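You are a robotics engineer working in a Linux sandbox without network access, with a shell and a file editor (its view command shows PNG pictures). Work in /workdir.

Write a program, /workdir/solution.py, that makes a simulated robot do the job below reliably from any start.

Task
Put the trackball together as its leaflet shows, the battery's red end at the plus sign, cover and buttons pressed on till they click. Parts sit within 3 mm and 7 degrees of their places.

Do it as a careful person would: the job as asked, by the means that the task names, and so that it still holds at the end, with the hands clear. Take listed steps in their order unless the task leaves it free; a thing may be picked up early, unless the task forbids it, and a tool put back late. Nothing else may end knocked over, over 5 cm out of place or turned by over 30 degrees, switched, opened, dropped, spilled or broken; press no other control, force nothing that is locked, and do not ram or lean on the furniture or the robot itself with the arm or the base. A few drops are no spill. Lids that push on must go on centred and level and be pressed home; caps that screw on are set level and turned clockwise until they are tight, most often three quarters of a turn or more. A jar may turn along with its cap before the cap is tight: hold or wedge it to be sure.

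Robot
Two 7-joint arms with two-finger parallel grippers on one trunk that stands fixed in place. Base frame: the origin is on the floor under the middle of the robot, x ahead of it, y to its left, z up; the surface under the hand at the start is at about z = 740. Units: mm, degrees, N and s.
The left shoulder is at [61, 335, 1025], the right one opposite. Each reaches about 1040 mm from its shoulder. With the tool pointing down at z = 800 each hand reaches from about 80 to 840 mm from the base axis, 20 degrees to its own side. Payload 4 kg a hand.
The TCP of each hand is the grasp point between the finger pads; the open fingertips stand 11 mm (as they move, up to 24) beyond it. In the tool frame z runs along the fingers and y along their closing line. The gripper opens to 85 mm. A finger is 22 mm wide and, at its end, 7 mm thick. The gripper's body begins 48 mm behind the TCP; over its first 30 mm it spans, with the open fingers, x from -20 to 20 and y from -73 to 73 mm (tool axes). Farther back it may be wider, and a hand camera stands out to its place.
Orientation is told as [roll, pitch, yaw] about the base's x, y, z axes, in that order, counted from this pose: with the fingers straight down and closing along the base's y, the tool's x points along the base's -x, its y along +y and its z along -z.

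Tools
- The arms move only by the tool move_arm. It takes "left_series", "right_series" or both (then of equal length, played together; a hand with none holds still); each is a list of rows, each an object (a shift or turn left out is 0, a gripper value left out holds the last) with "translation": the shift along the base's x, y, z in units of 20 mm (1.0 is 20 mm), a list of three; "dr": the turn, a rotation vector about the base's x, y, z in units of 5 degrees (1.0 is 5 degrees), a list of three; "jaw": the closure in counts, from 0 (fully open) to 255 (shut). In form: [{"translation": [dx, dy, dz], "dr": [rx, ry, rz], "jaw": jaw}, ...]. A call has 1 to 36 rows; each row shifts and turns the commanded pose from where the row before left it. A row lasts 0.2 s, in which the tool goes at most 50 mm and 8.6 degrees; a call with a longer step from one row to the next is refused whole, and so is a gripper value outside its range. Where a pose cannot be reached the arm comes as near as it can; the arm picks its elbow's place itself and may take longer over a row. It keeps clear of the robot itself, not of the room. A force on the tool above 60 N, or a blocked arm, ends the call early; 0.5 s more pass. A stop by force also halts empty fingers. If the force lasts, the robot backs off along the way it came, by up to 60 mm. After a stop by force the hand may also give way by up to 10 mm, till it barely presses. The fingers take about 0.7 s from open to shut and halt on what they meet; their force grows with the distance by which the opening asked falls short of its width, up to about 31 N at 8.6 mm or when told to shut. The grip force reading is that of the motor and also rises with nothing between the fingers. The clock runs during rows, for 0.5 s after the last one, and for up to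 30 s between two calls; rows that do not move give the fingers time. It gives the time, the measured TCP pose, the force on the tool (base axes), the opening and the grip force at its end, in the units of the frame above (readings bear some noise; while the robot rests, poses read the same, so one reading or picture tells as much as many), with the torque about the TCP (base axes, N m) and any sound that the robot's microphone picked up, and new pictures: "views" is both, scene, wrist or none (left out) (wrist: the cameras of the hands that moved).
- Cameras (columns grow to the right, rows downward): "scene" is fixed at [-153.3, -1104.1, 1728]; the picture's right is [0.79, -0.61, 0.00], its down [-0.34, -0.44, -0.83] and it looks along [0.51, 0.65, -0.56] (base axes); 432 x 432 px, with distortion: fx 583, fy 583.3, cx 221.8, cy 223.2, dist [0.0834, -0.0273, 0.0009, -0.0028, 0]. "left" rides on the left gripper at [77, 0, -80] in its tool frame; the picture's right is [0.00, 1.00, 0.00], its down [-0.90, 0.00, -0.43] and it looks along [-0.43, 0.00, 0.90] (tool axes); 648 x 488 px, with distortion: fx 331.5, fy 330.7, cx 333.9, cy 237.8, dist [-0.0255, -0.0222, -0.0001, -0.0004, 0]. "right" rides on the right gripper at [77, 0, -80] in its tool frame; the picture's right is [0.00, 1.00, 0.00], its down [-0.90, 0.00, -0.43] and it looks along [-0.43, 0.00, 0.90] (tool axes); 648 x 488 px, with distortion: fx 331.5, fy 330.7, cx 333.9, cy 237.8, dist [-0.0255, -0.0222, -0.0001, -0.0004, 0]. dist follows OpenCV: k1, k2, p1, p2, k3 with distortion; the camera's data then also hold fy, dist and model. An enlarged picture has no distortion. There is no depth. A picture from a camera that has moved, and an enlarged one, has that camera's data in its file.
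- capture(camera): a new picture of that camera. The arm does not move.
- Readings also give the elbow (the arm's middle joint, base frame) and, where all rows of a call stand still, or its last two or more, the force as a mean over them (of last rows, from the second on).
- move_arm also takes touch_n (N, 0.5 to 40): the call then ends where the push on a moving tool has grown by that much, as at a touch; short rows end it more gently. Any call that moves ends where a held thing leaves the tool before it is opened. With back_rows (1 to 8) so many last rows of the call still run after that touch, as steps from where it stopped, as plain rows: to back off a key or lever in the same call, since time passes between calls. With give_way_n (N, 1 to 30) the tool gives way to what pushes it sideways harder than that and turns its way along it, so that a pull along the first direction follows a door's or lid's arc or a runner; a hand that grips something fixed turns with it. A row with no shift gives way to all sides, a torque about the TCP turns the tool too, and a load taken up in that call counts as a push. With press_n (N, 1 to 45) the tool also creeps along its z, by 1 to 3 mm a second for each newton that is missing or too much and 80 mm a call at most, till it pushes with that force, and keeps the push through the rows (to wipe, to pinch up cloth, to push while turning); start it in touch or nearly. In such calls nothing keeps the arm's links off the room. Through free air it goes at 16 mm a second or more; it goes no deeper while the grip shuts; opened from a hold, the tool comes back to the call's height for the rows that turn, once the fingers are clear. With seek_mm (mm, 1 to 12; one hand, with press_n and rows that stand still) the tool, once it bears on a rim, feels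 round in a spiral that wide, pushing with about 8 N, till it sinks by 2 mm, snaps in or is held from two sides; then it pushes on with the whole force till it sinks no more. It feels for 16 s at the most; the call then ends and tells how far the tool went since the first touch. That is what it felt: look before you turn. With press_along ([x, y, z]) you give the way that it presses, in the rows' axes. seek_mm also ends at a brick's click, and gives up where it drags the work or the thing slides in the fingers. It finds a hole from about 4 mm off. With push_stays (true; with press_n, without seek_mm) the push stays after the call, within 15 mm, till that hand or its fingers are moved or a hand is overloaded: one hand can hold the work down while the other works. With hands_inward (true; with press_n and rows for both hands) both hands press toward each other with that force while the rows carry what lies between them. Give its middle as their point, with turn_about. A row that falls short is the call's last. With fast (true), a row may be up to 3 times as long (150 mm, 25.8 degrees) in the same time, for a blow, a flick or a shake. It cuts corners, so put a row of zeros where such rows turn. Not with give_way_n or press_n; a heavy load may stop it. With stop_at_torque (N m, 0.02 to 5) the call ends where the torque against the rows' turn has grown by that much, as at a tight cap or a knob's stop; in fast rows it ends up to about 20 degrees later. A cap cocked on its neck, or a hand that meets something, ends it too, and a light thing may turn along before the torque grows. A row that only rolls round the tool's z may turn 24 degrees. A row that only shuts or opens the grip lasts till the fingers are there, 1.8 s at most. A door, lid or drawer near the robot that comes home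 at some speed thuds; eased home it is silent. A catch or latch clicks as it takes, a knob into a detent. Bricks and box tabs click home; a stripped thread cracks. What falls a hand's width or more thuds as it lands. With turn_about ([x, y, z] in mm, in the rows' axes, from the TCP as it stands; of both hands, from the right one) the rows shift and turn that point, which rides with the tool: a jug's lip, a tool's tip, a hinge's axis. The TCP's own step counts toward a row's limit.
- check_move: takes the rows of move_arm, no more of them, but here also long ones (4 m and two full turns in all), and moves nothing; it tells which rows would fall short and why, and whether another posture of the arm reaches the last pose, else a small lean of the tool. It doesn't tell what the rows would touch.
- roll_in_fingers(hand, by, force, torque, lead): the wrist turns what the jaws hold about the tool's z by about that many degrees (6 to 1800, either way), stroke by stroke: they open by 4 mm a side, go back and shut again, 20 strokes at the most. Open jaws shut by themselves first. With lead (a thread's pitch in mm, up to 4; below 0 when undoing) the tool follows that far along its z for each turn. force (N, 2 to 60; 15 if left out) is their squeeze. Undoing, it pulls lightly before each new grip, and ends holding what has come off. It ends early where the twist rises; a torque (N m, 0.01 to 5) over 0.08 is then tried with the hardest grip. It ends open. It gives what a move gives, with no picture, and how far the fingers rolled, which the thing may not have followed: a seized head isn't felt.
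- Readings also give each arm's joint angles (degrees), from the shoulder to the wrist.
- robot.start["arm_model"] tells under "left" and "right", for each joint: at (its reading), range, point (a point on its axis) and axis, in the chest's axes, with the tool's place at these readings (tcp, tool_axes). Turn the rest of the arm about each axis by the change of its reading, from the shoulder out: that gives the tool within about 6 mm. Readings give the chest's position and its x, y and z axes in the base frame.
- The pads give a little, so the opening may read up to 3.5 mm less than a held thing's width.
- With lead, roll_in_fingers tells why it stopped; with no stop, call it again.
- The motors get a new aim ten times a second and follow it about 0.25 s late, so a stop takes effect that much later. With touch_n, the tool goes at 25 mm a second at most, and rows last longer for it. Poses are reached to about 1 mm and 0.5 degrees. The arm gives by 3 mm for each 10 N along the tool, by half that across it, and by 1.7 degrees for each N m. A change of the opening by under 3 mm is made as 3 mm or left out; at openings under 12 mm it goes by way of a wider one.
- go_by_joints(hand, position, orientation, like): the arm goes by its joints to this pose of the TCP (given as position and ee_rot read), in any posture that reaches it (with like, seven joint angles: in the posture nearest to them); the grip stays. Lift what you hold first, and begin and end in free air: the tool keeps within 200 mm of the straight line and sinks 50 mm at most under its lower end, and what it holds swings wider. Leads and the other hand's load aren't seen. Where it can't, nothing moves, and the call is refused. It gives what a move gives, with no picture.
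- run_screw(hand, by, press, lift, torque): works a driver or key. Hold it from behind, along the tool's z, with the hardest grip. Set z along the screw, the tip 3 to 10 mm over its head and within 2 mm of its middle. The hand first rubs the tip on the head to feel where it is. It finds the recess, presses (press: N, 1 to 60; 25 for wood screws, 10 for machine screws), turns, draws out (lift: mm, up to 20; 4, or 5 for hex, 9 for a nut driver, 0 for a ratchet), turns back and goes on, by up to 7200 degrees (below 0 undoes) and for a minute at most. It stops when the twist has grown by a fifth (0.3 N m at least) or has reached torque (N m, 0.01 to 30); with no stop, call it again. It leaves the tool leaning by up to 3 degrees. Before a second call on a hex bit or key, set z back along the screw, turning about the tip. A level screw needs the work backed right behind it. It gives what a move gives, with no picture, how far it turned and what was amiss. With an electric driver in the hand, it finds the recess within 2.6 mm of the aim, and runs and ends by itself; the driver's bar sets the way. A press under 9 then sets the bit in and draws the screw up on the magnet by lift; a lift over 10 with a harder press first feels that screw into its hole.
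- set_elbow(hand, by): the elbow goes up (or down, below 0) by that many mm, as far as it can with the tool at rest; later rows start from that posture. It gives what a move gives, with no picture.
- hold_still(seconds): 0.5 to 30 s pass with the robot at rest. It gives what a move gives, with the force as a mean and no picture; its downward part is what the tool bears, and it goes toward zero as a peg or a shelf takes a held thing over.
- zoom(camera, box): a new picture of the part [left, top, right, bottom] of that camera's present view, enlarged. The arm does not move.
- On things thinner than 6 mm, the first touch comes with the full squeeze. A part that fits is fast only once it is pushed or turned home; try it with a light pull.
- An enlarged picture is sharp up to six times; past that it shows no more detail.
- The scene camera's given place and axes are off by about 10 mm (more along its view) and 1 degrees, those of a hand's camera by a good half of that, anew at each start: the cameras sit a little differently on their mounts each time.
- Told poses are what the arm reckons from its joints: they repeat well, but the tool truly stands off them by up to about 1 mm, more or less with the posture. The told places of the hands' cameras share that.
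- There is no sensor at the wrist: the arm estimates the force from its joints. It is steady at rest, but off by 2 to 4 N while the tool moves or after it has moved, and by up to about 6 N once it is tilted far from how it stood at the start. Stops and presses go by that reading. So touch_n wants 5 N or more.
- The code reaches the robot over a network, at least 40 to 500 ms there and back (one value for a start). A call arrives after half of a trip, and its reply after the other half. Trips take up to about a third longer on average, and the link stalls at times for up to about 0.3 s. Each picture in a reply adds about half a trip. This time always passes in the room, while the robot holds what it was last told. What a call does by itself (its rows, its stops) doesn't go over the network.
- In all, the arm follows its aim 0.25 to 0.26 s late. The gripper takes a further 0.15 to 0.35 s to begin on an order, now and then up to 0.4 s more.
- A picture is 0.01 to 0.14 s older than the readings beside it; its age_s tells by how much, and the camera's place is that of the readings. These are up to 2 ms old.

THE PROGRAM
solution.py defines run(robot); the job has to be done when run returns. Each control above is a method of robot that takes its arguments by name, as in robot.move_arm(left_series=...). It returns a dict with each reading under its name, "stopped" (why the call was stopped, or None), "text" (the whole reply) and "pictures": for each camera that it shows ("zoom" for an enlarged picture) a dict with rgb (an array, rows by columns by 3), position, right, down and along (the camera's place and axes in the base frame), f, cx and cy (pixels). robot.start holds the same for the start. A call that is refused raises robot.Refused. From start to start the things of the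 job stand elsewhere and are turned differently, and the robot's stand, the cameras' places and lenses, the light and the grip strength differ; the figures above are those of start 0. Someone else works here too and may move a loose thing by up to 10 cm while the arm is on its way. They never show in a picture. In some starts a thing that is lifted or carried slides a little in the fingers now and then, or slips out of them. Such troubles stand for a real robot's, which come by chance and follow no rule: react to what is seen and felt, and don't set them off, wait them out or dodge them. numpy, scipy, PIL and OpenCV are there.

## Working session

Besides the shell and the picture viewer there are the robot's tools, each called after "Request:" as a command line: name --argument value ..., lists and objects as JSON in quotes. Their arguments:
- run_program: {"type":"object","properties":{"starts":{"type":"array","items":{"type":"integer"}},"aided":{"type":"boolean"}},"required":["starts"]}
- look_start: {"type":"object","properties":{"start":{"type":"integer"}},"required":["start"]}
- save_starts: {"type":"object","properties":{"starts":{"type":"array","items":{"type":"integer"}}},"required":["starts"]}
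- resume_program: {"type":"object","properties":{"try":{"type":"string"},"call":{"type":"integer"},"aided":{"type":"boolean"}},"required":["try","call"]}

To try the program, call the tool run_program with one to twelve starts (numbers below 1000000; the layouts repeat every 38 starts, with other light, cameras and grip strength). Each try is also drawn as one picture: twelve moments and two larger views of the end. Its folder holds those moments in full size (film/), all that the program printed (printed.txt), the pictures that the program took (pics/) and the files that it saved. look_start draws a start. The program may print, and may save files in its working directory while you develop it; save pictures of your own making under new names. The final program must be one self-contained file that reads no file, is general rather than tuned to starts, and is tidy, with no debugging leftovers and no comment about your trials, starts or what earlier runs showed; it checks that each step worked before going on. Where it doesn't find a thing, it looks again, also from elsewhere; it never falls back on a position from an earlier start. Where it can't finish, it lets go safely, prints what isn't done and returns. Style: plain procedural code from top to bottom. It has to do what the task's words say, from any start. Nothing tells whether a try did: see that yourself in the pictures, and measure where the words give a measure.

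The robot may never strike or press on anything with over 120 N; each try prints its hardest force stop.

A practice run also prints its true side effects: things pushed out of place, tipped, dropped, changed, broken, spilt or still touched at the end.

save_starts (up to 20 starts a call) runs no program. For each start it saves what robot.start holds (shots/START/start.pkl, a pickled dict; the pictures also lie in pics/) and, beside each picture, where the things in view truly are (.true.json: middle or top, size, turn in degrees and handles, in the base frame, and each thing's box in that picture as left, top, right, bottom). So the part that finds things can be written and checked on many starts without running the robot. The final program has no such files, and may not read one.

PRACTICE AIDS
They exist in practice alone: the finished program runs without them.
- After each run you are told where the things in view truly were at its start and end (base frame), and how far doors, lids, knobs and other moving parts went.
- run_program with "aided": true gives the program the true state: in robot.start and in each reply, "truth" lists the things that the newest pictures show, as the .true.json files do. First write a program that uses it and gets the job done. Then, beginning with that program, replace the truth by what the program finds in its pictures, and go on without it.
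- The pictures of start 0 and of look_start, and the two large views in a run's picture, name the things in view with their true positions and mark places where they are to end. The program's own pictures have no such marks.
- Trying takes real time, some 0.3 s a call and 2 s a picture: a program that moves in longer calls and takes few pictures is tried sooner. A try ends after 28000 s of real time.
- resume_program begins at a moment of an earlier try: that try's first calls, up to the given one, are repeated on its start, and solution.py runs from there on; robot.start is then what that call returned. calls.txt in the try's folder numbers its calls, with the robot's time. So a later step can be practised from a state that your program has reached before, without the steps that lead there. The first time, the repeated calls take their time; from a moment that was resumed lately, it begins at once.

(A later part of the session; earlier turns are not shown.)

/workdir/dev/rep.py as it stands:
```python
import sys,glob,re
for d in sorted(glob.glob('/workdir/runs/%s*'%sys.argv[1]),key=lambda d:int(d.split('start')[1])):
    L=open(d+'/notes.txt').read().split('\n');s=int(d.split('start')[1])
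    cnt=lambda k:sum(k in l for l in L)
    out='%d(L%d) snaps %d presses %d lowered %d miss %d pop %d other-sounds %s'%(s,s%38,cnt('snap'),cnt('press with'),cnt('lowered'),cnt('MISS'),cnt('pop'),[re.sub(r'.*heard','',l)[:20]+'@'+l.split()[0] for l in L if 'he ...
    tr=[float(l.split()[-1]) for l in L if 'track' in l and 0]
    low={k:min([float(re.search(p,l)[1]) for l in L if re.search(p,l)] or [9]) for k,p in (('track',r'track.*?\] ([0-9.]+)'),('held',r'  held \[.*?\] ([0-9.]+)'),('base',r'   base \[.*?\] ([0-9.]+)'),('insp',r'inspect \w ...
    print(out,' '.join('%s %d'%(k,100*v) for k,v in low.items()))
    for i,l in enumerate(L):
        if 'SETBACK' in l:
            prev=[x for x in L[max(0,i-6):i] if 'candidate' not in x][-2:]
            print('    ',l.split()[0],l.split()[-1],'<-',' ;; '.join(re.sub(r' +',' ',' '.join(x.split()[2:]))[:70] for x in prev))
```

Request:
run_program --starts '[165,167,168,169,170,171,172,173,174,175,176]'

```text
start 165: the program ran to its end; ended at 623 s after 362 calls; force stops 0; side effects: none; picture: runs/034_start165/film.png
truly, at the start (base frame, mm): trackball base middle [703.0, 41.0, 754.0], turned 2.0 degrees; sensor board middle [599.0, 266.0, 745.0], turned 42.0 degrees; blue battery middle [683.0, 178.0, 747.0], turned 168.0 degrees; bearing cup middle [576.0, 139.0, 748.0], turned -86.0 degrees; trackball ball middle [728.0, -108.0, 766.0], turned -96.0 degrees; palm cover middle [577.0, -147.0, 752.0], turned -139.0 degrees; click button middle [580.0, -3.0, 751.0], turned 168.0 degrees; click button middle [643.0, -73.0, 757.0], turned 76.0 degrees; red spring box middle [501.0, -285.0, 758.0], turned -85.0 degrees; green damper box middle [596.0, -285.0, 758.0], turned -93.0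 degrees; button holder middle [661.0, -85.0, 747.0], turned -90.0 degrees; yellow switch box middle [406.0, -285.0, 758.0], turned -98.0 degrees; ball stand middle [728.0, -108.0, 744.0], turned -96.0 degrees; wax tin middle [601.0, 355.0, 758.0], turned -90.0 degrees; purple cable box middle [491.0, -395.0, 758.0], turned -96.0 degrees; orange stabiliser box middle [586.0, -395.0, 758.0], turned -87.0 degrees
truly, at the end (base frame, mm): trackball base middle [704.0, 41.0, 754.0], turned 2.0 degrees; sensor board middle [703.0, 67.0, 755.0], turned -178.0 degrees; bearing cup middle [703.0, 67.0, 769.0], turned 81.0 degrees; trackball ball middle [703.0, 67.0, 782.0], turned -94.0 degrees; palm cover middle [705.0, -2.0, 763.0], turned 2.0 degrees; click button middle [750.0, 65.0, 763.0], turned 2.0 degrees; click button middle [656.0, 62.0, 763.0], turned 2.0 degrees; teal keycap box middle [396.0, -395.0, 758.0], turned -86.0 degrees; brown carton left bottom flap middle [391.0, -575.0, 748.0], turned to 0.0 degrees (shut 90.0, open 0.0); purple cable box middle [491.0, -395.0, 758.0], turned -96.0 degrees; brown carton left wall middle [476.0, -575.0, 748.0], turned to 2.0 degrees (shut 90.0, open 0.0); brown carton front bottom flap middle [387.0, -610.0, 742.0], turned to 0.0 degrees (shut 90.0, open 0.0); polish bottle middle [601.0, 495.0, 793.0], turned -90.0 degrees; yellow switch box middle [406.0, -285.0, 758.0], turned -98.0 degrees; brown carton middle [476.0, -610.0, 742.0], turned -90.0 degrees; oil bottle middle [601.0, 428.0, 778.0], turned -90.0 degrees
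truly, parts that move: brown carton left bottom flap turns from 90 (shut) to 0 (open) degrees: 0 at the start, 0 to 0 on the way, 0 at the end; brown carton left wall turns from 90 (shut) to 0 (open) degrees: 2 at the start, 2 to 2 on the way, 2 at the end; brown carton front bottom flap turns from 90 (shut) to 0 (open) degrees: 0 at the start, 0 to 0 on the way, 0 at the end
114.0 SETBACK ['battery']
191.9 SETBACK ['cup']
344.2 SETBACK ['button']
466.8 SETBACK ['button']
507.6 SETBACK ['button']
The trackball is assembled.

start 167: the program ran to its end; ended at 482 s after 287 calls; force stops 0; side effects: none; picture: runs/034_start167/film.png
truly, at the start (base frame, mm): trackball base middle [593.0, 115.0, 754.0], turned -169.0 degrees; sensor board middle [637.0, 233.0, 745.0], turned -103.0 degrees; blue battery middle [705.0, 276.0, 747.0], turned 28.0 degrees; bearing cup middle [571.0, 284.0, 748.0], turned 116.0 degrees; trackball ball middle [734.0, -162.0, 762.0], turned 38.0 degrees; palm cover middle [578.0, -3.0, 752.0], turned 180.0 degrees; click button middle [728.0, -31.0, 751.0], turned 78.0 degrees; click button middle [633.0, -116.0, 758.0], turned -98.0 degrees; wax tin middle [601.0, 355.0, 758.0], turned -90.0 degrees; oil bottle middle [601.0, 428.0, 778.0], turned -90.0 degrees; yellow switch box middle [406.0, -285.0, 758.0], turned -98.0 degrees; red spring box middle [501.0, -285.0, 758.0], turned -85.0 degrees; button holder middle [636.0, -94.0, 747.0], turned -98.0 degrees; card cradle middle [741.0, 200.0, 744.0], turned -90.0 degrees; polish bottle middle [601.0, 495.0, 793.0], turned -90.0 degrees; green damper box middle [596.0, -285.0, 758.0], turned -93.0 degrees
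truly, at the end (base frame, mm): trackball base middle [593.0, 115.0, 754.0], turned -169.0 degrees; sensor board middle [598.0, 89.0, 755.0], turned 11.0 degrees; bearing cup middle [599.0, 90.0, 769.0], turned -152.0 degrees; trackball ball middle [599.0, 90.0, 782.0], turned 139.0 degrees; palm cover middle [585.0, 157.0, 763.0], turned 11.0 degrees; click button middle [644.0, 103.0, 763.0], turned 11.0 degrees; click button middle [551.0, 85.0, 763.0], turned 12.0 degrees; teal keycap box middle [396.0, -395.0, 758.0], turned -86.0 degrees; brown carton left bottom flap middle [391.0, -575.0, 748.0], turned to 0.0 degrees (shut 90.0, open 0.0); purple cable box middle [491.0, -395.0, 758.0], turned -96.0 degrees; brown carton left wall middle [476.0, -575.0, 748.0], turned to 2.0 degrees (shut 90.0, open 0.0); brown carton front bottom flap middle [387.0, -610.0, 742.0], turned to 0.0 degrees (shut 90.0, open 0.0); polish bottle middle [601.0, 495.0, 793.0], turned -90.0 degrees; yellow switch box middle [406.0, -285.0, 758.0], turned -98.0 degrees; brown carton middle [476.0, -610.0, 742.0], turned -90.0 degrees; oil bottle middle [601.0, 428.0, 778.0], turned -90.0 degrees
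truly, parts that move: brown carton left bottom flap turns from 90 (shut) to 0 (open) degrees: 0 at the start, 0 to 0 on the way, 0 at the end; brown carton left wall turns from 90 (shut) to 0 (open) degrees: 2 at the start, 2 to 2 on the way, 2 at the end; brown carton front bottom flap turns from 90 (shut) to 0 (open) degrees: 0 at the start, 0 to 0 on the way, 0 at the end; brown carton front top flap turns from 90 (shut) to 0 (open) degrees: 0 at the start, 0 to 0 on the way, 0 at the end; brown carton left top flap turns from 90 (shut) to 0 (open) degrees: 0 at the start, 0 to 0 on the way, 0 at the end
278.8 SETBACK ['button']
301.7 SETBACK ['button']
The trackball is assembled.

start 168: the program ran to its end; ended at 339 s after 229 calls; force stops 0; side effects: none; picture: runs/034_start168/film.png
truly, at the start (base frame, mm): trackball base middle [608.0, 0.0, 754.0], turned -90.0 degrees; sensor board middle [574.0, 214.0, 745.0], turned 137.0 degrees; blue battery middle [652.0, 127.0, 747.0], turned -24.0 degrees; bearing cup middle [554.0, 143.0, 748.0], turned -81.0 degrees; trackball ball middle [685.0, -116.0, 766.0], turned -85.0 degrees; palm cover middle [530.0, -196.0, 752.0], turned -59.0 degrees; click button middle [611.0, -113.0, 758.0], turned -90.0 degrees; click button middle [611.0, -157.0, 758.0], turned -90.0 degrees; red spring box middle [451.0, -335.0, 758.0], turned -85.0 degrees; green damper box middle [546.0, -335.0, 758.0], turned -93.0 degrees; yellow switch box middle [356.0, -335.0, 758.0], turned -98.0 degrees; wax tin middle [551.0, 305.0, 758.0], turned -90.0 degrees; purple cable box middle [441.0, -445.0, 758.0], turned -96.0 degrees; orange stabiliser box middle [536.0, -445.0, 758.0], turned -87.0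 degrees; oil bottle middle [551.0, 378.0, 778.0], turned -90.0 degrees; teal keycap box middle [346.0, -445.0, 758.0], turned -86.0 degrees
truly, at the end (base frame, mm): trackball base middle [608.0, 0.0, 754.0], turned -90.0 degrees; sensor board middle [634.0, 0.0, 755.0], turned -91.0 degrees; blue battery middle [565.0, 1.0, 757.0], turned -90.0 degrees; bearing cup middle [634.0, 1.0, 769.0], turned -20.0 degrees; trackball ball middle [634.0, 1.0, 782.0], turned 80.0 degrees; palm cover middle [565.0, 0.0, 763.0], turned 90.0 degrees; click button middle [630.0, -47.0, 763.0], turned -91.0 degrees; click button middle [631.0, 47.0, 763.0], turned 90.0 degrees; teal keycap box middle [346.0, -445.0, 758.0], turned -86.0 degrees; purple cable box middle [441.0, -445.0, 758.0], turned -96.0 degrees; yellow switch box middle [356.0, -335.0, 758.0], turned -98.0 degrees; red spring box middle [451.0, -335.0, 758.0], turned -85.0 degrees; orange stabiliser box middle [536.0, -445.0, 758.0], turned -87.0 degrees; brown carton left bottom flap middle [341.0, -625.0, 748.0], turned to 0.0 degrees (shut 90.0, open 0.0); brown carton left wall middle [426.0, -625.0, 748.0], turned to 2.0 degrees (shut 90.0, open 0.0); green damper box middle [546.0, -335.0, 758.0], turned -93.0 degrees
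truly, parts that move: brown carton left bottom flap turns from 90 (shut) to 0 (open) degrees: 0 at the start, 0 to 0 on the way, 0 at the end; brown carton left wall turns from 90 (shut) to 0 (open) degrees: 2 at the start, 2 to 2 on the way, 2 at the end
The trackball is assembled.

start 169: the program ran to its end; ended at 496 s after 261 calls; force stops 0; side effects: none; picture: runs/034_start169/film.png
truly, at the start (base frame, mm): trackball base middle [635.0, -3.0, 754.0], turned -91.0 degrees; sensor board middle [514.0, -4.0, 745.0], turned 15.0 degrees; blue battery middle [618.0, 108.0, 747.0], turned 150.0 degrees; bearing cup middle [540.0, 177.0, 748.0], turned 80.0 degrees; trackball ball middle [689.0, -134.0, 766.0], turned -87.0 degrees; palm cover middle [520.0, -208.0, 752.0], turned -98.0 degrees; click button middle [529.0, -105.0, 751.0], turned 115.0 degrees; click button middle [578.0, -210.0, 751.0], turned 170.0 degrees; red spring box middle [451.0, -335.0, 758.0], turned -85.0 degrees; green damper box middle [546.0, -335.0, 758.0], turned -93.0 degrees; yellow switch box middle [356.0, -335.0, 758.0], turned -98.0 degrees; purple cable box middle [441.0, -445.0, 758.0], turned -96.0 degrees; orange stabiliser box middle [536.0, -445.0, 758.0], turned -87.0 degrees; button holder middle [611.0, -135.0, 747.0], turned -90.0 degrees; teal keycap box middle [346.0, -445.0, 758.0], turned -86.0 degrees; wax tin middle [551.0, 305.0, 758.0], turned -90.0 degrees
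truly, at the end (base frame, mm): trackball base middle [635.0, -3.0, 754.0], turned -91.0 degrees; sensor board middle [661.0, -4.0, 755.0], turned -90.0 degrees; bearing cup middle [662.0, -3.0, 769.0], turned 140.0 degrees; trackball ball middle [662.0, -3.0, 782.0], turned 77.0 degrees; palm cover middle [592.0, -3.0, 763.0], turned 89.0 degrees; click button middle [657.0, 44.0, 763.0], turned -92.0 degrees; click button middle [656.0, -50.0, 763.0], turned 90.0 degrees; teal keycap box middle [346.0, -445.0, 758.0], turned -86.0 degrees; purple cable box middle [441.0, -445.0, 758.0], turned -96.0 degrees; yellow switch box middle [356.0, -335.0, 758.0], turned -98.0 degrees; red spring box middle [451.0, -335.0, 758.0], turned -85.0 degrees; orange stabiliser box middle [536.0, -445.0, 758.0], turned -87.0 degrees; brown carton left bottom flap middle [341.0, -625.0, 748.0], turned to 0.0 degrees (shut 90.0, open 0.0); brown carton left wall middle [426.0, -625.0, 748.0], turned to 2.0 degrees (shut 90.0, open 0.0); green damper box middle [546.0, -335.0, 758.0], turned -93.0 degrees; brown carton left top flap middle [511.0, -625.0, 748.0], turned to 0.0 degrees (shut 90.0, open 0.0)
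truly, parts that move: brown carton left bottom flap turns from 90 (shut) to 0 (open) degrees: 0 at the start, 0 to 0 on the way, 0 at the end; brown carton left wall turns from 90 (shut) to 0 (open) degrees: 2 at the start, 2 to 2 on the way, 2 at the end; brown carton front bottom flap turns from 90 (shut) to 0 (open) degrees: 0 at the start, 0 to 0 on the way, 0 at the end; brown carton left top flap turns from 90 (shut) to 0 (open) degrees: 0 at the start, 0 to 0 on the way, 0 at the end
98.6 SETBACK ['sensor']
The trackball is assembled.

start 170: the program ran to its end; ended at 417 s after 227 calls; force stops 0; side effects: none; picture: runs/034_start170/film.png
truly, at the start (base frame, mm): trackball base middle [546.0, 62.0, 754.0], turned -65.0 degrees; sensor board middle [570.0, 219.0, 745.0], turned -87.0 degrees; blue battery middle [624.0, 263.0, 747.0], turned 69.0 degrees; bearing cup middle [505.0, 268.0, 748.0], turned 166.0 degrees; trackball ball middle [638.0, -153.0, 762.0], turned 40.0 degrees; palm cover middle [473.0, -133.0, 752.0], turned 87.0 degrees; click button middle [546.0, -74.0, 758.0], turned -86.0 degrees; click button middle [527.0, -136.0, 757.0], turned 19.0 degrees; button holder middle [548.0, -97.0, 747.0], turned -86.0 degrees; green damper box middle [496.0, -285.0, 758.0], turned -93.0 degrees; ball stand middle [631.0, -85.0, 744.0], turned -90.0 degrees; red spring box middle [401.0, -285.0, 758.0], turned -85.0 degrees; orange stabiliser box middle [486.0, -395.0, 758.0], turned -87.0 degrees; yellow switch box middle [306.0, -285.0, 758.0], turned -98.0 degrees; purple cable box middle [391.0, -395.0, 758.0], turned -96.0 degrees; wax tin middle [501.0, 355.0, 758.0], turned -90.0 degrees
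truly, at the end (base frame, mm): trackball base middle [546.0, 62.0, 754.0], turned -65.0 degrees; sensor board middle [570.0, 72.0, 755.0], turned 115.0 degrees; bearing cup middle [569.0, 73.0, 769.0], turned -110.0 degrees; trackball ball middle [569.0, 73.0, 782.0], turned -114.0 degrees; palm cover middle [507.0, 43.0, 763.0], turned 115.0 degrees; click button middle [546.0, 113.0, 763.0], turned -65.0 degrees; click button middle [586.0, 28.0, 763.0], turned -65.0 degrees; purple cable box middle [391.0, -395.0, 758.0], turned -96.0 degrees; teal keycap box middle [296.0, -395.0, 758.0], turned -86.0 degrees; brown carton left wall middle [376.0, -575.0, 748.0], turned to 2.0 degrees (shut 90.0, open 0.0); orange stabiliser box middle [486.0, -395.0, 758.0], turned -87.0 degrees; brown carton left top flap middle [461.0, -575.0, 748.0], turned to 0.0 degrees (shut 90.0, open 0.0); brown carton left bottom flap middle [291.0, -575.0, 748.0], turned to 0.0 degrees (shut 90.0, open 0.0); wax tin middle [501.0, 355.0, 758.0], turned -90.0 degrees; brown carton middle [376.0, -610.0, 742.0], turned -90.0 degrees; red spring box middle [401.0, -285.0, 758.0], turned -85.0 degrees
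truly, parts that move: brown carton left wall turns from 90 (shut) to 0 (open) degrees: 2 at the start, 2 to 2 on the way, 2 at the end; brown carton left top flap turns from 90 (shut) to 0 (open) degrees: 0 at the start, 0 to 0 on the way, 0 at the end; brown carton left bottom flap turns from 90 (shut) to 0 (open) degrees: 0 at the start, 0 to 0 on the way, 0 at the end
The trackball is assembled.

start 171: the program ran to its end; ended at 350 s after 228 calls; force stops 0; side effects: none; picture: runs/034_start171/film.png
truly, at the start (base frame, mm): trackball base middle [560.0, -18.0, 754.0], turned -99.0 degrees; sensor board middle [440.0, -34.0, 745.0], turned 4.0 degrees; blue battery middle [550.0, 160.0, 747.0], turned -42.0 degrees; bearing cup middle [459.0, -168.0, 748.0], turned 104.0 degrees; trackball ball middle [648.0, -93.0, 762.0], turned 176.0 degrees; palm cover middle [479.0, -255.0, 752.0], turned 6.0 degrees; click button middle [547.0, -139.0, 758.0], turned -90.0 degrees; click button middle [571.0, -256.0, 751.0], turned -61.0 degrees; wax tin middle [501.0, 255.0, 758.0], turned -90.0 degrees; oil bottle middle [501.0, 328.0, 778.0], turned -90.0 degrees; polish bottle middle [501.0, 395.0, 793.0], turned -90.0 degrees; green damper box middle [496.0, -385.0, 758.0], turned -93.0 degrees; button holder middle [547.0, -161.0, 747.0], turned -90.0 degrees; red spring box middle [401.0, -385.0, 758.0], turned -85.0 degrees; card cradle middle [641.0, 100.0, 744.0], turned -90.0 degrees; ball stand middle [636.0, -205.0, 744.0], turned -88.0 degrees
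truly, at the end (base frame, mm): trackball base middle [560.0, -18.0, 754.0], turned -99.0 degrees; sensor board middle [585.0, -22.0, 755.0], turned -99.0 degrees; blue battery middle [517.0, -11.0, 757.0], turned -100.0 degrees; bearing cup middle [586.0, -22.0, 769.0], turned 154.0 degrees; trackball ball middle [586.0, -22.0, 782.0], turned -179.0 degrees; palm cover middle [517.0, -10.0, 763.0], turned -100.0 degrees; click button middle [589.0, 25.0, 763.0], turned 80.0 degrees; click button middle [574.0, -68.0, 763.0], turned 80.0 degrees; purple cable box middle [391.0, -495.0, 758.0], turned -96.0 degrees; teal keycap box middle [296.0, -495.0, 758.0], turned -86.0 degrees; red spring box middle [401.0, -385.0, 758.0], turned -85.0 degrees; orange stabiliser box middle [486.0, -495.0, 758.0], turned -87.0 degrees; yellow switch box middle [306.0, -385.0, 758.0], turned -98.0 degrees; green damper box middle [496.0, -385.0, 758.0], turned -93.0 degrees; oil bottle middle [501.0, 328.0, 778.0], turned -90.0 degrees; brown carton left wall middle [376.0, -675.0, 748.0], turned to 2.0 degrees (shut 90.0, open 0.0)
truly, parts that move: brown carton left wall turns from 90 (shut) to 0 (open) degrees: 2 at the start, 2 to 2 on the way, 2 at the end
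The trackball is assembled.

start 172: the program ran to its end; ended at 489 s after 249 calls; force stops 0; side effects: none; picture: runs/034_start172/film.png
truly, at the start (base frame, mm): trackball base middle [637.0, 15.0, 754.0], turned -91.0 degrees; sensor board middle [518.0, 60.0, 745.0], turned 13.0 degrees; blue battery middle [671.0, 161.0, 751.0], turned -119.0 degrees; bearing cup middle [528.0, 192.0, 748.0], turned 91.0 degrees; trackball ball middle [684.0, -191.0, 762.0], turned 68.0 degrees; palm cover middle [512.0, -61.0, 752.0], turned -79.0 degrees; click button middle [678.0, -104.0, 751.0], turned 90.0 degrees; click button middle [549.0, -146.0, 751.0], turned 2.0 degrees; red spring box middle [451.0, -335.0, 758.0], turned -85.0 degrees; green damper box middle [546.0, -335.0, 758.0], turned -93.0 degrees; yellow switch box middle [356.0, -335.0, 758.0], turned -98.0 degrees; button holder middle [611.0, -135.0, 747.0], turned -90.0 degrees; wax tin middle [551.0, 305.0, 758.0], turned -90.0 degrees; orange stabiliser box middle [536.0, -445.0, 758.0], turned -87.0 degrees; purple cable box middle [441.0, -445.0, 758.0], turned -96.0 degrees; ball stand middle [681.0, -135.0, 744.0], turned -90.0 degrees
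truly, at the end (base frame, mm): trackball base middle [637.0, 15.0, 754.0], turned -91.0 degrees; sensor board middle [663.0, 15.0, 755.0], turned -91.0 degrees; bearing cup middle [662.0, 16.0, 769.0], turned 88.0 degrees; trackball ball middle [662.0, 16.0, 782.0], turned -113.0 degrees; palm cover middle [594.0, 16.0, 763.0], turned 89.0 degrees; click button middle [658.0, -32.0, 763.0], turned 89.0 degrees; click button middle [659.0, 62.0, 763.0], turned 89.0 degrees; teal keycap box middle [346.0, -445.0, 758.0], turned -86.0 degrees; purple cable box middle [441.0, -445.0, 758.0], turned -96.0 degrees; polish bottle middle [551.0, 445.0, 793.0], turned -90.0 degrees; yellow switch box middle [356.0, -335.0, 758.0], turned -98.0 degrees; red spring box middle [451.0, -335.0, 758.0], turned -85.0 degrees; orange stabiliser box middle [536.0, -445.0, 758.0], turned -87.0 degrees; oil bottle middle [551.0, 378.0, 778.0], turned -90.0 degrees; brown carton left bottom flap middle [341.0, -625.0, 748.0], turned to 0.0 degrees (shut 90.0, open 0.0); brown carton left wall middle [426.0, -625.0, 748.0], turned to 2.0 degrees (shut 90.0, open 0.0)
truly, parts that move: brown carton left bottom flap turns from 90 (shut) to 0 (open) degrees: 0 at the start, 0 to 0 on the way, 0 at the end; brown carton left wall turns from 90 (shut) to 0 (open) degrees: 2 at the start, 2 to 2 on the way, 2 at the end
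345.4 SETBACK ['button']
The trackball is assembled.

start 173: the program ran to its end; ended at 395 s after 231 calls; force stops 0; side effects: none; picture: runs/034_start173/film.png
truly, at the start (base frame, mm): trackball base middle [632.0, -109.0, 754.0], turned -87.0 degrees; sensor board middle [525.0, 72.0, 745.0], turned -9.0 degrees; blue battery middle [674.0, 42.0, 751.0], turned -106.0 degrees; bearing cup middle [588.0, 8.0, 748.0], turned -17.0 degrees; trackball ball middle [683.0, -291.0, 762.0], turned -144.0 degrees; palm cover middle [520.0, -291.0, 752.0], turned -55.0 degrees; click button middle [611.0, -213.0, 758.0], turned -90.0 degrees; click button middle [611.0, -257.0, 758.0], turned -90.0 degrees; green damper box middle [546.0, -435.0, 758.0], turned -93.0 degrees; red spring box middle [451.0, -435.0, 758.0], turned -85.0 degrees; orange stabiliser box middle [536.0, -545.0, 758.0], turned -87.0 degrees; purple cable box middle [441.0, -545.0, 758.0], turned -96.0 degrees; button holder middle [611.0, -235.0, 747.0], turned -90.0 degrees; yellow switch box middle [356.0, -435.0, 758.0], turned -98.0 degrees; wax tin middle [551.0, 205.0, 758.0], turned -90.0 degrees; ball stand middle [681.0, -235.0, 744.0], turned -90.0 degrees
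truly, at the end (base frame, mm): trackball base middle [632.0, -109.0, 754.0], turned -87.0 degrees; sensor board middle [658.0, -108.0, 755.0], turned 93.0 degrees; blue battery middle [588.0, -111.0, 757.0], turned -87.0 degrees; bearing cup middle [659.0, -108.0, 769.0], turned 47.0 degrees; trackball ball middle [659.0, -108.0, 782.0], turned 39.0 degrees; palm cover middle [589.0, -111.0, 763.0], turned 93.0 degrees; click button middle [651.0, -61.0, 763.0], turned -87.0 degrees; click button middle [657.0, -155.0, 763.0], turned -87.0 degrees; yellow switch box middle [356.0, -435.0, 758.0], turned -98.0 degrees; red spring box middle [451.0, -435.0, 758.0], turned -85.0 degrees; teal keycap box middle [346.0, -545.0, 758.0], turned -86.0 degrees; purple cable box middle [441.0, -545.0, 758.0], turned -96.0 degrees; green damper box middle [546.0, -435.0, 758.0], turned -93.0 degrees; polish bottle middle [551.0, 345.0, 793.0], turned -90.0 degrees; orange stabiliser box middle [536.0, -545.0, 758.0], turned -87.0 degrees; oil bottle middle [551.0, 278.0, 778.0], turned -90.0 degrees
The trackball is assembled.

start 174: the program ran to its end; ended at 526 s after 306 calls; force stops 0; side effects: none; picture: runs/034_start174/film.png
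truly, at the start (base frame, mm): trackball base middle [647.0, 140.0, 754.0], turned -91.0 degrees; sensor board middle [521.0, 72.0, 745.0], turned -97.0 degrees; blue battery middle [689.0, 307.0, 747.0], turned -16.0 degrees; bearing cup middle [595.0, 302.0, 748.0], turned -170.0 degrees; trackball ball middle [692.0, 8.0, 762.0], turned -87.0 degrees; palm cover middle [524.0, -27.0, 752.0], turned 56.0 degrees; click button middle [601.0, 36.0, 750.0], turned 97.0 degrees; click button middle [606.0, -53.0, 758.0], turned -87.0 degrees; red spring box middle [451.0, -235.0, 758.0], turned -85.0 degrees; wax tin middle [551.0, 405.0, 758.0], turned -90.0 degrees; button holder middle [605.0, -31.0, 747.0], turned -87.0 degrees; green damper box middle [546.0, -235.0, 758.0], turned -93.0 degrees; yellow switch box middle [356.0, -235.0, 758.0], turned -98.0 degrees; oil bottle middle [551.0, 478.0, 778.0], turned -90.0 degrees; ball stand middle [681.0, -35.0, 744.0], turned -90.0 degrees; polish bottle middle [551.0, 545.0, 793.0], turned -90.0 degrees
truly, at the end (base frame, mm): trackball base middle [648.0, 140.0, 754.0], turned -91.0 degrees; bearing cup middle [673.0, 140.0, 769.0], turned -110.0 degrees; trackball ball middle [673.0, 140.0, 782.0], turned 107.0 degrees; palm cover middle [605.0, 141.0, 763.0], turned 89.0 degrees; click button middle [671.0, 187.0, 763.0], turned -92.0 degrees; click button middle [668.0, 93.0, 763.0], turned 89.0 degrees; brown carton left bottom flap middle [341.0, -525.0, 748.0], turned to 0.0 degrees (shut 90.0, open 0.0); brown carton left wall middle [426.0, -525.0, 748.0], turned to 2.0 degrees (shut 90.0, open 0.0); teal keycap box middle [346.0, -345.0, 758.0], turned -86.0 degrees; purple cable box middle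 [441.0, -345.0, 758.0], turned -96.0 degrees; brown carton front bottom flap middle [337.0, -560.0, 742.0], turned to 0.0 degrees (shut 90.0, open 0.0); brown carton middle [426.0, -560.0, 742.0], turned -90.0 degrees; brown carton left top flap middle [511.0, -525.0, 748.0], turned to 0.0 degrees (shut 90.0, open 0.0); wax tin middle [551.0, 405.0, 758.0], turned -90.0 degrees; brown carton front top flap middle [515.0, -560.0, 742.0], turned to 0.0 degrees (shut 90.0, open 0.0); orange stabiliser box middle [536.0, -345.0, 758.0], turned -87.0 degrees
truly, parts that move: brown carton left bottom flap turns from 90 (shut) to 0 (open) degrees: 0 at the start, 0 to 0 on the way, 0 at the end; brown carton left wall turns from 90 (shut) to 0 (open) degrees: 2 at the start, 2 to 2 on the way, 2 at the end; brown carton front bottom flap turns from 90 (shut) to 0 (open) degrees: 0 at the start, 0 to 0 on the way, 0 at the end; brown carton left top flap turns from 90 (shut) to 0 (open) degrees: 0 at the start, 0 to 0 on the way, 0 at the end; brown carton front top flap turns from 90 (shut) to 0 (open) degrees: 0 at the start, 0 to 0 on the way, 0 at the end
118.2 SETBACK ['sensor']
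214.0 SETBACK ['sensor']
443.5 SETBACK ['button']
The trackball is assembled.

start 175: the program ran to its end; ended at 393 s after 256 calls; force stops 0; side effects: none; picture: runs/034_start175/film.png
truly, at the start (base frame, mm): trackball base middle [566.0, -14.0, 754.0], turned -1.0 degrees; sensor board middle [435.0, -155.0, 745.0], turned -74.0 degrees; blue battery middle [551.0, 158.0, 747.0], turned 57.0 degrees; bearing cup middle [469.0, 182.0, 748.0], turned 10.0 degrees; trackball ball middle [636.0, -136.0, 762.0], turned -45.0 degrees; palm cover middle [494.0, -163.0, 752.0], turned -96.0 degrees; click button middle [561.0, -163.0, 758.0], turned -90.0 degrees; click button middle [561.0, -207.0, 758.0], turned -90.0 degrees; green damper box middle [496.0, -385.0, 758.0], turned -93.0 degrees; button holder middle [561.0, -185.0, 747.0], turned -90.0 degrees; red spring box middle [401.0, -385.0, 758.0], turned -85.0 degrees; wax tin middle [501.0, 255.0, 758.0], turned -90.0 degrees; ball stand middle [631.0, -185.0, 744.0], turned -90.0 degrees; orange stabiliser box middle [486.0, -495.0, 758.0], turned -87.0 degrees; oil bottle middle [501.0, 328.0, 778.0], turned -90.0 degrees; card cradle middle [641.0, 100.0, 744.0], turned -90.0 degrees
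truly, at the end (base frame, mm): trackball base middle [566.0, -14.0, 754.0], turned -1.0 degrees; sensor board middle [566.0, 12.0, 755.0], turned 180.0 degrees; bearing cup middle [566.0, 12.0, 769.0], turned 160.0 degrees; trackball ball middle [566.0, 12.0, 782.0], turned 59.0 degrees; palm cover middle [566.0, -57.0, 763.0], turned -1.0 degrees; click button middle [613.0, 8.0, 763.0], turned 179.0 degrees; click button middle [519.0, 9.0, 763.0], turned 179.0 degrees; purple cable box middle [391.0, -495.0, 758.0], turned -96.0 degrees; teal keycap box middle [296.0, -495.0, 758.0], turned -86.0 degrees; red spring box middle [401.0, -385.0, 758.0], turned -85.0 degrees; orange stabiliser box middle [486.0, -495.0, 758.0], turned -87.0 degrees; yellow switch box middle [306.0, -385.0, 758.0], turned -98.0 degrees; green damper box middle [496.0, -385.0, 758.0], turned -93.0 degrees; oil bottle middle [501.0, 328.0, 778.0], turned -90.0 degrees; brown carton left wall middle [376.0, -675.0, 748.0], turned to 2.0 degrees (shut 90.0, open 0.0); brown carton left top flap middle [461.0, -675.0, 748.0], turned to 0.0 degrees (shut 90.0, open 0.0)
truly, parts that move: brown carton left wall turns from 90 (shut) to 0 (open) degrees: 2 at the start, 2 to 2 on the way, 2 at the end; brown carton left top flap turns from 90 (shut) to 0 (open) degrees: 0 at the start, 0 to 0 on the way, 0 at the end
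120.2 SETBACK ['sensor']
The trackball is assembled.

start 176: the program ran to its end; ended at 372 s after 248 calls; force stops 0; side effects: none; picture: runs/034_start176/film.png
truly, at the start (base frame, mm): trackball base middle [628.0, -59.0, 754.0], turned 82.0 degrees; sensor board middle [572.0, 123.0, 745.0], turned 118.0 degrees; blue battery middle [738.0, 125.0, 747.0], turned 172.0 degrees; bearing cup middle [662.0, 73.0, 748.0], turned -97.0 degrees; trackball ball middle [736.0, -292.0, 762.0], turned -3.0 degrees; palm cover middle [549.0, -296.0, 752.0], turned 77.0 degrees; click button middle [620.0, -191.0, 757.0], turned -47.0 degrees; click button middle [629.0, -310.0, 751.0], turned -9.0 degrees; wax tin middle [601.0, 205.0, 758.0], turned -90.0 degrees; oil bottle middle [601.0, 278.0, 778.0], turned -90.0 degrees; red spring box middle [501.0, -435.0, 758.0], turned -85.0 degrees; button holder middle [619.0, -233.0, 747.0], turned -93.0 degrees; yellow switch box middle [406.0, -435.0, 758.0], turned -98.0 degrees; green damper box middle [596.0, -435.0, 758.0], turned -93.0 degrees; polish bottle middle [601.0, 345.0, 793.0], turned -90.0 degrees; card cradle middle [741.0, 50.0, 744.0], turned -90.0 degrees
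truly, at the end (base frame, mm): trackball base middle [628.0, -59.0, 754.0], turned 82.0 degrees; sensor board middle [603.0, -55.0, 755.0], turned 82.0 degrees; blue battery middle [671.0, -64.0, 757.0], turned 82.0 degrees; bearing cup middle [603.0, -56.0, 769.0], turned 132.0 degrees; trackball ball middle [603.0, -56.0, 782.0], turned -26.0 degrees; palm cover middle [671.0, -65.0, 763.0], turned -98.0 degrees; click button middle [600.0, -102.0, 763.0], turned 82.0 degrees; click button middle [613.0, -9.0, 763.0], turned 82.0 degrees; yellow switch box middle [406.0, -435.0, 758.0], turned -98.0 degrees; teal keycap box middle [396.0, -545.0, 758.0], turned -86.0 degrees; red spring box middle [501.0, -435.0, 758.0], turned -85.0 degrees; purple cable box middle [491.0, -545.0, 758.0], turned -96.0 degrees; green damper box middle [596.0, -435.0, 758.0], turned -93.0 degrees; orange stabiliser box middle [586.0, -545.0, 758.0], turned -87.0 degrees; polish bottle middle [601.0, 345.0, 793.0], turned -90.0 degrees; brown carton left bottom flap middle [391.0, -725.0, 748.0], turned to 0.0 degrees (shut 90.0, open 0.0)
truly, parts that move: brown carton left bottom flap turns from 90 (shut) to 0 (open) degrees: 0 at the start, 0 to 0 on the way, 0 at the end
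76.3 SETBACK ['sensor']
The trackball is assembled.
```

```bash
cd /workdir/dev && python3 rep.py 034
```

```text
165(L13) snaps 3 presses 3 lowered 7 miss 3 pop 0 other-sounds [] track 0 held 77 base 72 insp 75 still 76
     114.0 ['battery'] <- [move_arm] ['stopped in row 6 (left hand): the held thing left the too ;; MISS left [ 16.81 -130.06 0.09 -0.03 -0.07 -120.44] [22.5 64.6 10.9 42
     191.9 ['cup'] <- track cup 1 [-0.46 -0.2 -0.63 0.78 0.98 -0. ] 0.94 [ 0.25 -0.12 0.63 - ;; track cup 1 [-0.95 -1.97 0.32 0.03 -0.11 0. ] 0.00 [-0.03 -0.01 -0.32 
     344.2 ['button'] <- grip [ 0.03 0.12 -0.08 0. -0.11 -0.06] 0.96 ;; [move_arm] ['stopped in row 4 (left hand): the held thing left the too
     466.8 ['button'] <- held [ 0.24 -0.02 -0.21 -0. 0.08 0.04] 1.00 ;; [move_arm] ["stopped in row 5 (left hand): the force on the tool chang
     507.6 ['button'] <- held [ 2.54 0.08 1.65 -0.02 3.53 0.01] 1.00 ;; [move_arm] ["stopped in row 5 (right hand): the force on the tool chan
167(L15) snaps 3 presses 3 lowered 9 miss 0 pop 0 other-sounds [] track 28 held 70 base 77 insp 69 still 73
     278.8 ['button'] <- PLAN button left 20 [178.56 15. -0. ] [101.24 15. 0. ] [ 7.45 0. 41.9  ;; track button 1 [ 1.25 -5.5 0.17 0.12 0.18 1.38] 0.28 [ 0.08 -0.06 -0.1
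     301.7 ['button'] <- ball [ 734.75 -160.81 765.85] 0.00 up [0. 0. 1.] ;; PLAN button
168(L16) snaps 3 presses 3 lowered 7 miss 0 pop 0 other-sounds [] track 83 held 65 base 75 insp 69 still 85
169(L17) snaps 3 presses 3 lowered 7 miss 0 pop 0 other-sounds [] track 76 held 72 base 69 insp 70 still 72
     98.6 ['sensor'] <- down [-0.01 -0.03 -0.79 -0.18 0.02 -0.02] ;; closed 0.00
170(L18) snaps 3 presses 3 lowered 7 miss 0 pop 0 other-sounds [] track 87 held 79 base 88 insp 72 still 71
171(L19) snaps 3 presses 3 lowered 7 miss 0 pop 0 other-sounds [] track 79 held 76 base 78 insp 72 still 87
172(L20) snaps 3 presses 3 lowered 7 miss 0 pop 0 other-sounds [] track 0 held 75 base 75 insp 69 still 68
     345.4 ['button'] <- track button 1 [-0.67 -0.08 0.06 0.54 0.49 0.02] 1.00 [ 0.14 -0.17 -0. ;; track button 1 [ 2.04 6.29 1.22 -0.21 1.11 -0.25] 0.00 [ 0.37 0.44 -1.
173(L21) snaps 3 presses 3 lowered 8 miss 0 pop 0 other-sounds [] track 84 held 68 base 79 insp 75 still 84
174(L22) snaps 3 presses 3 lowered 13 miss 1 pop 0 other-sounds [] track 77 held 77 base 79 insp 90 still 91
     118.2 ['sensor'] <- [move_arm] ['stopped in row 21 (left hand): the held thing left the to ;; MISS left [22.89 9.57 1.01 -0.03 -0.21 26.84] [ 36.8 60.6 43.3 63.5 -3
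     214.0 ['sensor'] <- held first [ 0.18 -0.1 1.8 0.02 -0.02 -0.1 ] 0.87 ;; held [ -2.46 0.37 3.4 -0. -20.65 -0.09] 0.95
     443.5 ['button'] <- held [ 0.07 -0.02 -0.09 0.01 0.01 -0.06] 0.77 ;; [move_arm] ["stopped in row 5 (left hand): the force on the tool chang
175(L23) snaps 3 presses 3 lowered 10 miss 0 pop 0 other-sounds [] track 70 held 80 base 75 insp 72 still 82
     120.2 ['sensor'] <- base [-0.85 0.02 0.11 -0.03 -0.03 0.12] 0.88 348 other [-1.18 0.05] 0. ;; inspect sensor 0.88 [[2.94 1.16]]
176(L24) snaps 3 presses 3 lowered 7 miss 0 pop 0 other-sounds [] track 0 held 64 base 56 insp 78 still 81
     76.3 ['sensor'] <- track sensor 1 [-0.07 -1.2 0.74 -0.56 0.73 0.09] 0.83 [-0. 0.09 -0.74  ;; track sensor 1 [ 1.01 0.73 -0. -0.11 0.15 0.35] 0.00 [ 0.03 0.02 0. 0.
```

```bash
cd /workdir/dev && ls -la && wc -l a_geom.py b_shapes.py c_see.py d_move.py e_find.py f_plan.py g_job.py z_notes.py && cat mk.py && ls /workdir
```

```text
total 356
drwxr-xr-x 2 agent agent  4096 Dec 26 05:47 .
drwxr-xr-x 7 agent agent  4096 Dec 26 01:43 ..
-rw-r--r-- 1 agent agent  5447 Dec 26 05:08 a_geom.py
-rw-r--r-- 1 agent agent  5923 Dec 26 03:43 b_shapes.py
-rw-r--r-- 1 agent agent  9194 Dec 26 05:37 c_see.py
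-rw-r--r-- 1 agent agent  7286 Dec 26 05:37 d_move.py
-rw-r--r-- 1 agent agent  3820 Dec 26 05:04 dbg.py
-rw-r--r-- 1 agent agent  1038 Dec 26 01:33 e1.py
-rw-r--r-- 1 agent agent   933 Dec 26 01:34 e2.py
-rw-r--r-- 1 agent agent  1428 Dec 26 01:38 e3.py
-rw-r--r-- 1 agent agent  2473 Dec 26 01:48 e4.py
-rw-r--r-- 1 agent agent  1937 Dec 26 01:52 e5.py
-rw-r--r-- 1 agent agent 15585 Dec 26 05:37 e_find.py
-rw-r--r-- 1 agent agent   273 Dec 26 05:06 ed.py
-rw-r--r-- 1 agent agent 10500 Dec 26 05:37 f_plan.py
-rw-r--r-- 1 agent agent 31971 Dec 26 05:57 g_job.py
-rw-r--r-- 1 agent agent  1695 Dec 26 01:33 lib0.py
-rw-r--r-- 1 agent agent  1207 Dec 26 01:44 m2.py
-rw-r--r-- 1 agent agent   366 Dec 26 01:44 m3.py
-rw-r--r-- 1 agent agent  3580 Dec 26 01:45 m4.py
-rw-r--r-- 1 agent agent  4229 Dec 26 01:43 meas1.py
-rw-r--r-- 1 agent agent   481 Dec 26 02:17 mk.py
-rw-r--r-- 1 agent agent   831 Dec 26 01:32 mos.py
-rwxr-xr-x 1 agent agent   151 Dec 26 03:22 n.sh
-rwxr-xr-x 1 agent agent   401 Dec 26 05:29 n2.sh
-rw-r--r-- 1 agent agent  1554 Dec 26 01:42 ortho.py
-rw-r--r-- 1 agent agent   762 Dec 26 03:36 picks.py
-rw-r--r-- 1 agent agent  2077 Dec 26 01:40 pts.py
-rw-r--r-- 1 agent agent  1144 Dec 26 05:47 rep.py
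-rw-r--r-- 1 agent agent  1498 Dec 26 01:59 t1.py
-rw-r--r-- 1 agent agent  1432 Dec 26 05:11 t10.py
-rw-r--r-- 1 agent agent   573 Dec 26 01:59 t2.py
-rw-r--r-- 1 agent agent  1070 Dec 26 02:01 t3.py
-rw-r--r-- 1 agent agent   534 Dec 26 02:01 t4.py
-rw-r--r-- 1 agent agent  2754 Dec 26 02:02 t5.py
-rw-r--r-- 1 agent agent  1647 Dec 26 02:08 t6.py
-rw-r--r-- 1 agent agent   755 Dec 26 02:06 t7.py
-rw-r--r-- 1 agent agent   967 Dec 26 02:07 t8.py
-rw-r--r-- 1 agent agent  2727 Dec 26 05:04 t9.py
-rw-r--r-- 1 agent agent   871 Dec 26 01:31 tab.py
-rw-r--r-- 1 agent agent   518 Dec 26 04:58 u1.py
-rw-r--r-- 1 agent agent   529 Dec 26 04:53 u2.py
-rw-r--r-- 1 agent agent  1406 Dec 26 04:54 u3.py
-rw-r--r-- 1 agent agent  2264 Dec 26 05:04 u4.py
-rw-r--r-- 1 agent agent   696 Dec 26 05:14 u5.py
-rw-r--r-- 1 agent agent  1142 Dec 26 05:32 u6.py
-rw-r--r-- 1 agent agent   868 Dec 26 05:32 u7.py
-rw-r--r-- 1 agent agent   958 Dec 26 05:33 u8.py
-rw-r--r-- 1 agent agent  1126 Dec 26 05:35 u9.py
-rw-r--r-- 1 agent agent   246 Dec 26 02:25 v1.py
-rw-r--r-- 1 agent agent   853 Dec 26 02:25 v2.py
-rw-r--r-- 1 agent agent  1845 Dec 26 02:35 v3.py
-rw-r--r-- 1 agent agent  1701 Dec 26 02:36 v4.py
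-rw-r--r-- 1 agent agent   853 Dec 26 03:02 v5.py
-rw-r--r-- 1 agent agent   774 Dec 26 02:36 v6.py
-rw-r--r-- 1 agent agent  2195 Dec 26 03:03 v7.py
-rw-r--r-- 1 agent agent   751 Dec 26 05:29 v8.py
-rw-r--r-- 1 agent agent   517 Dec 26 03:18 w1.py
-rw-r--r-- 1 agent agent   717 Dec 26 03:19 w2.py
-rw-r--r-- 1 agent agent  1492 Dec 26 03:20 w3.py
-rw-r--r-- 1 agent agent  1469 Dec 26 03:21 w4.py
-rw-r--r-- 1 agent agent  1352 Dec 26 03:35 w5.py
-rw-r--r-- 1 agent agent   709 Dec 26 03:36 w6.py
-rw-r--r-- 1 agent agent  1963 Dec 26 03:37 w7.py
-rw-r--r-- 1 agent agent   468 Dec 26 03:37 w8.py
-rw-r--r-- 1 agent agent   527 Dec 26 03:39 w9.py
-rw-r--r-- 1 agent agent  1754 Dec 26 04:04 x_drop.py
-rw-r--r-- 1 agent agent   527 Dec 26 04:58 x_probe.py
-rw-r--r-- 1 agent agent  1302 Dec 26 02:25 x_scan.py
-rw-r--r-- 1 agent agent  3069 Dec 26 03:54 x_slide.py
-rw-r--r-- 1 agent agent  2264 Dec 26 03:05 z_notes.py
  149 a_geom.py
  116 b_shapes.py
  162 c_see.py
  160 d_move.py
  278 e_find.py
  173 f_plan.py
  622 g_job.py
   35 z_notes.py
 1695 total
import sys,re
names=['a_geom','b_shapes','c_see','d_move','e_find','f_plan','g_job']
s=''.join(open(f'/workdir/dev/{n}.py').read().rstrip('\n')+'\n\n\n' for n in names).rstrip('\n')+'\n'
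if sys.argv[1:]==['final']: s=''.join(l for l in s.splitlines(True) if not re.match(r'\s*note(_\w+)?\(',l))
else: s+=open('/workdir/dev/z_notes.py').read()+''.join(open(f'/workdir/dev/{n}.py').read() for n in sys.argv[1:])
compile(s,'solution','exec');open('/workdir/solution.py','w').write(s)
dev
pics
runs
shots
solution.py
start0
```

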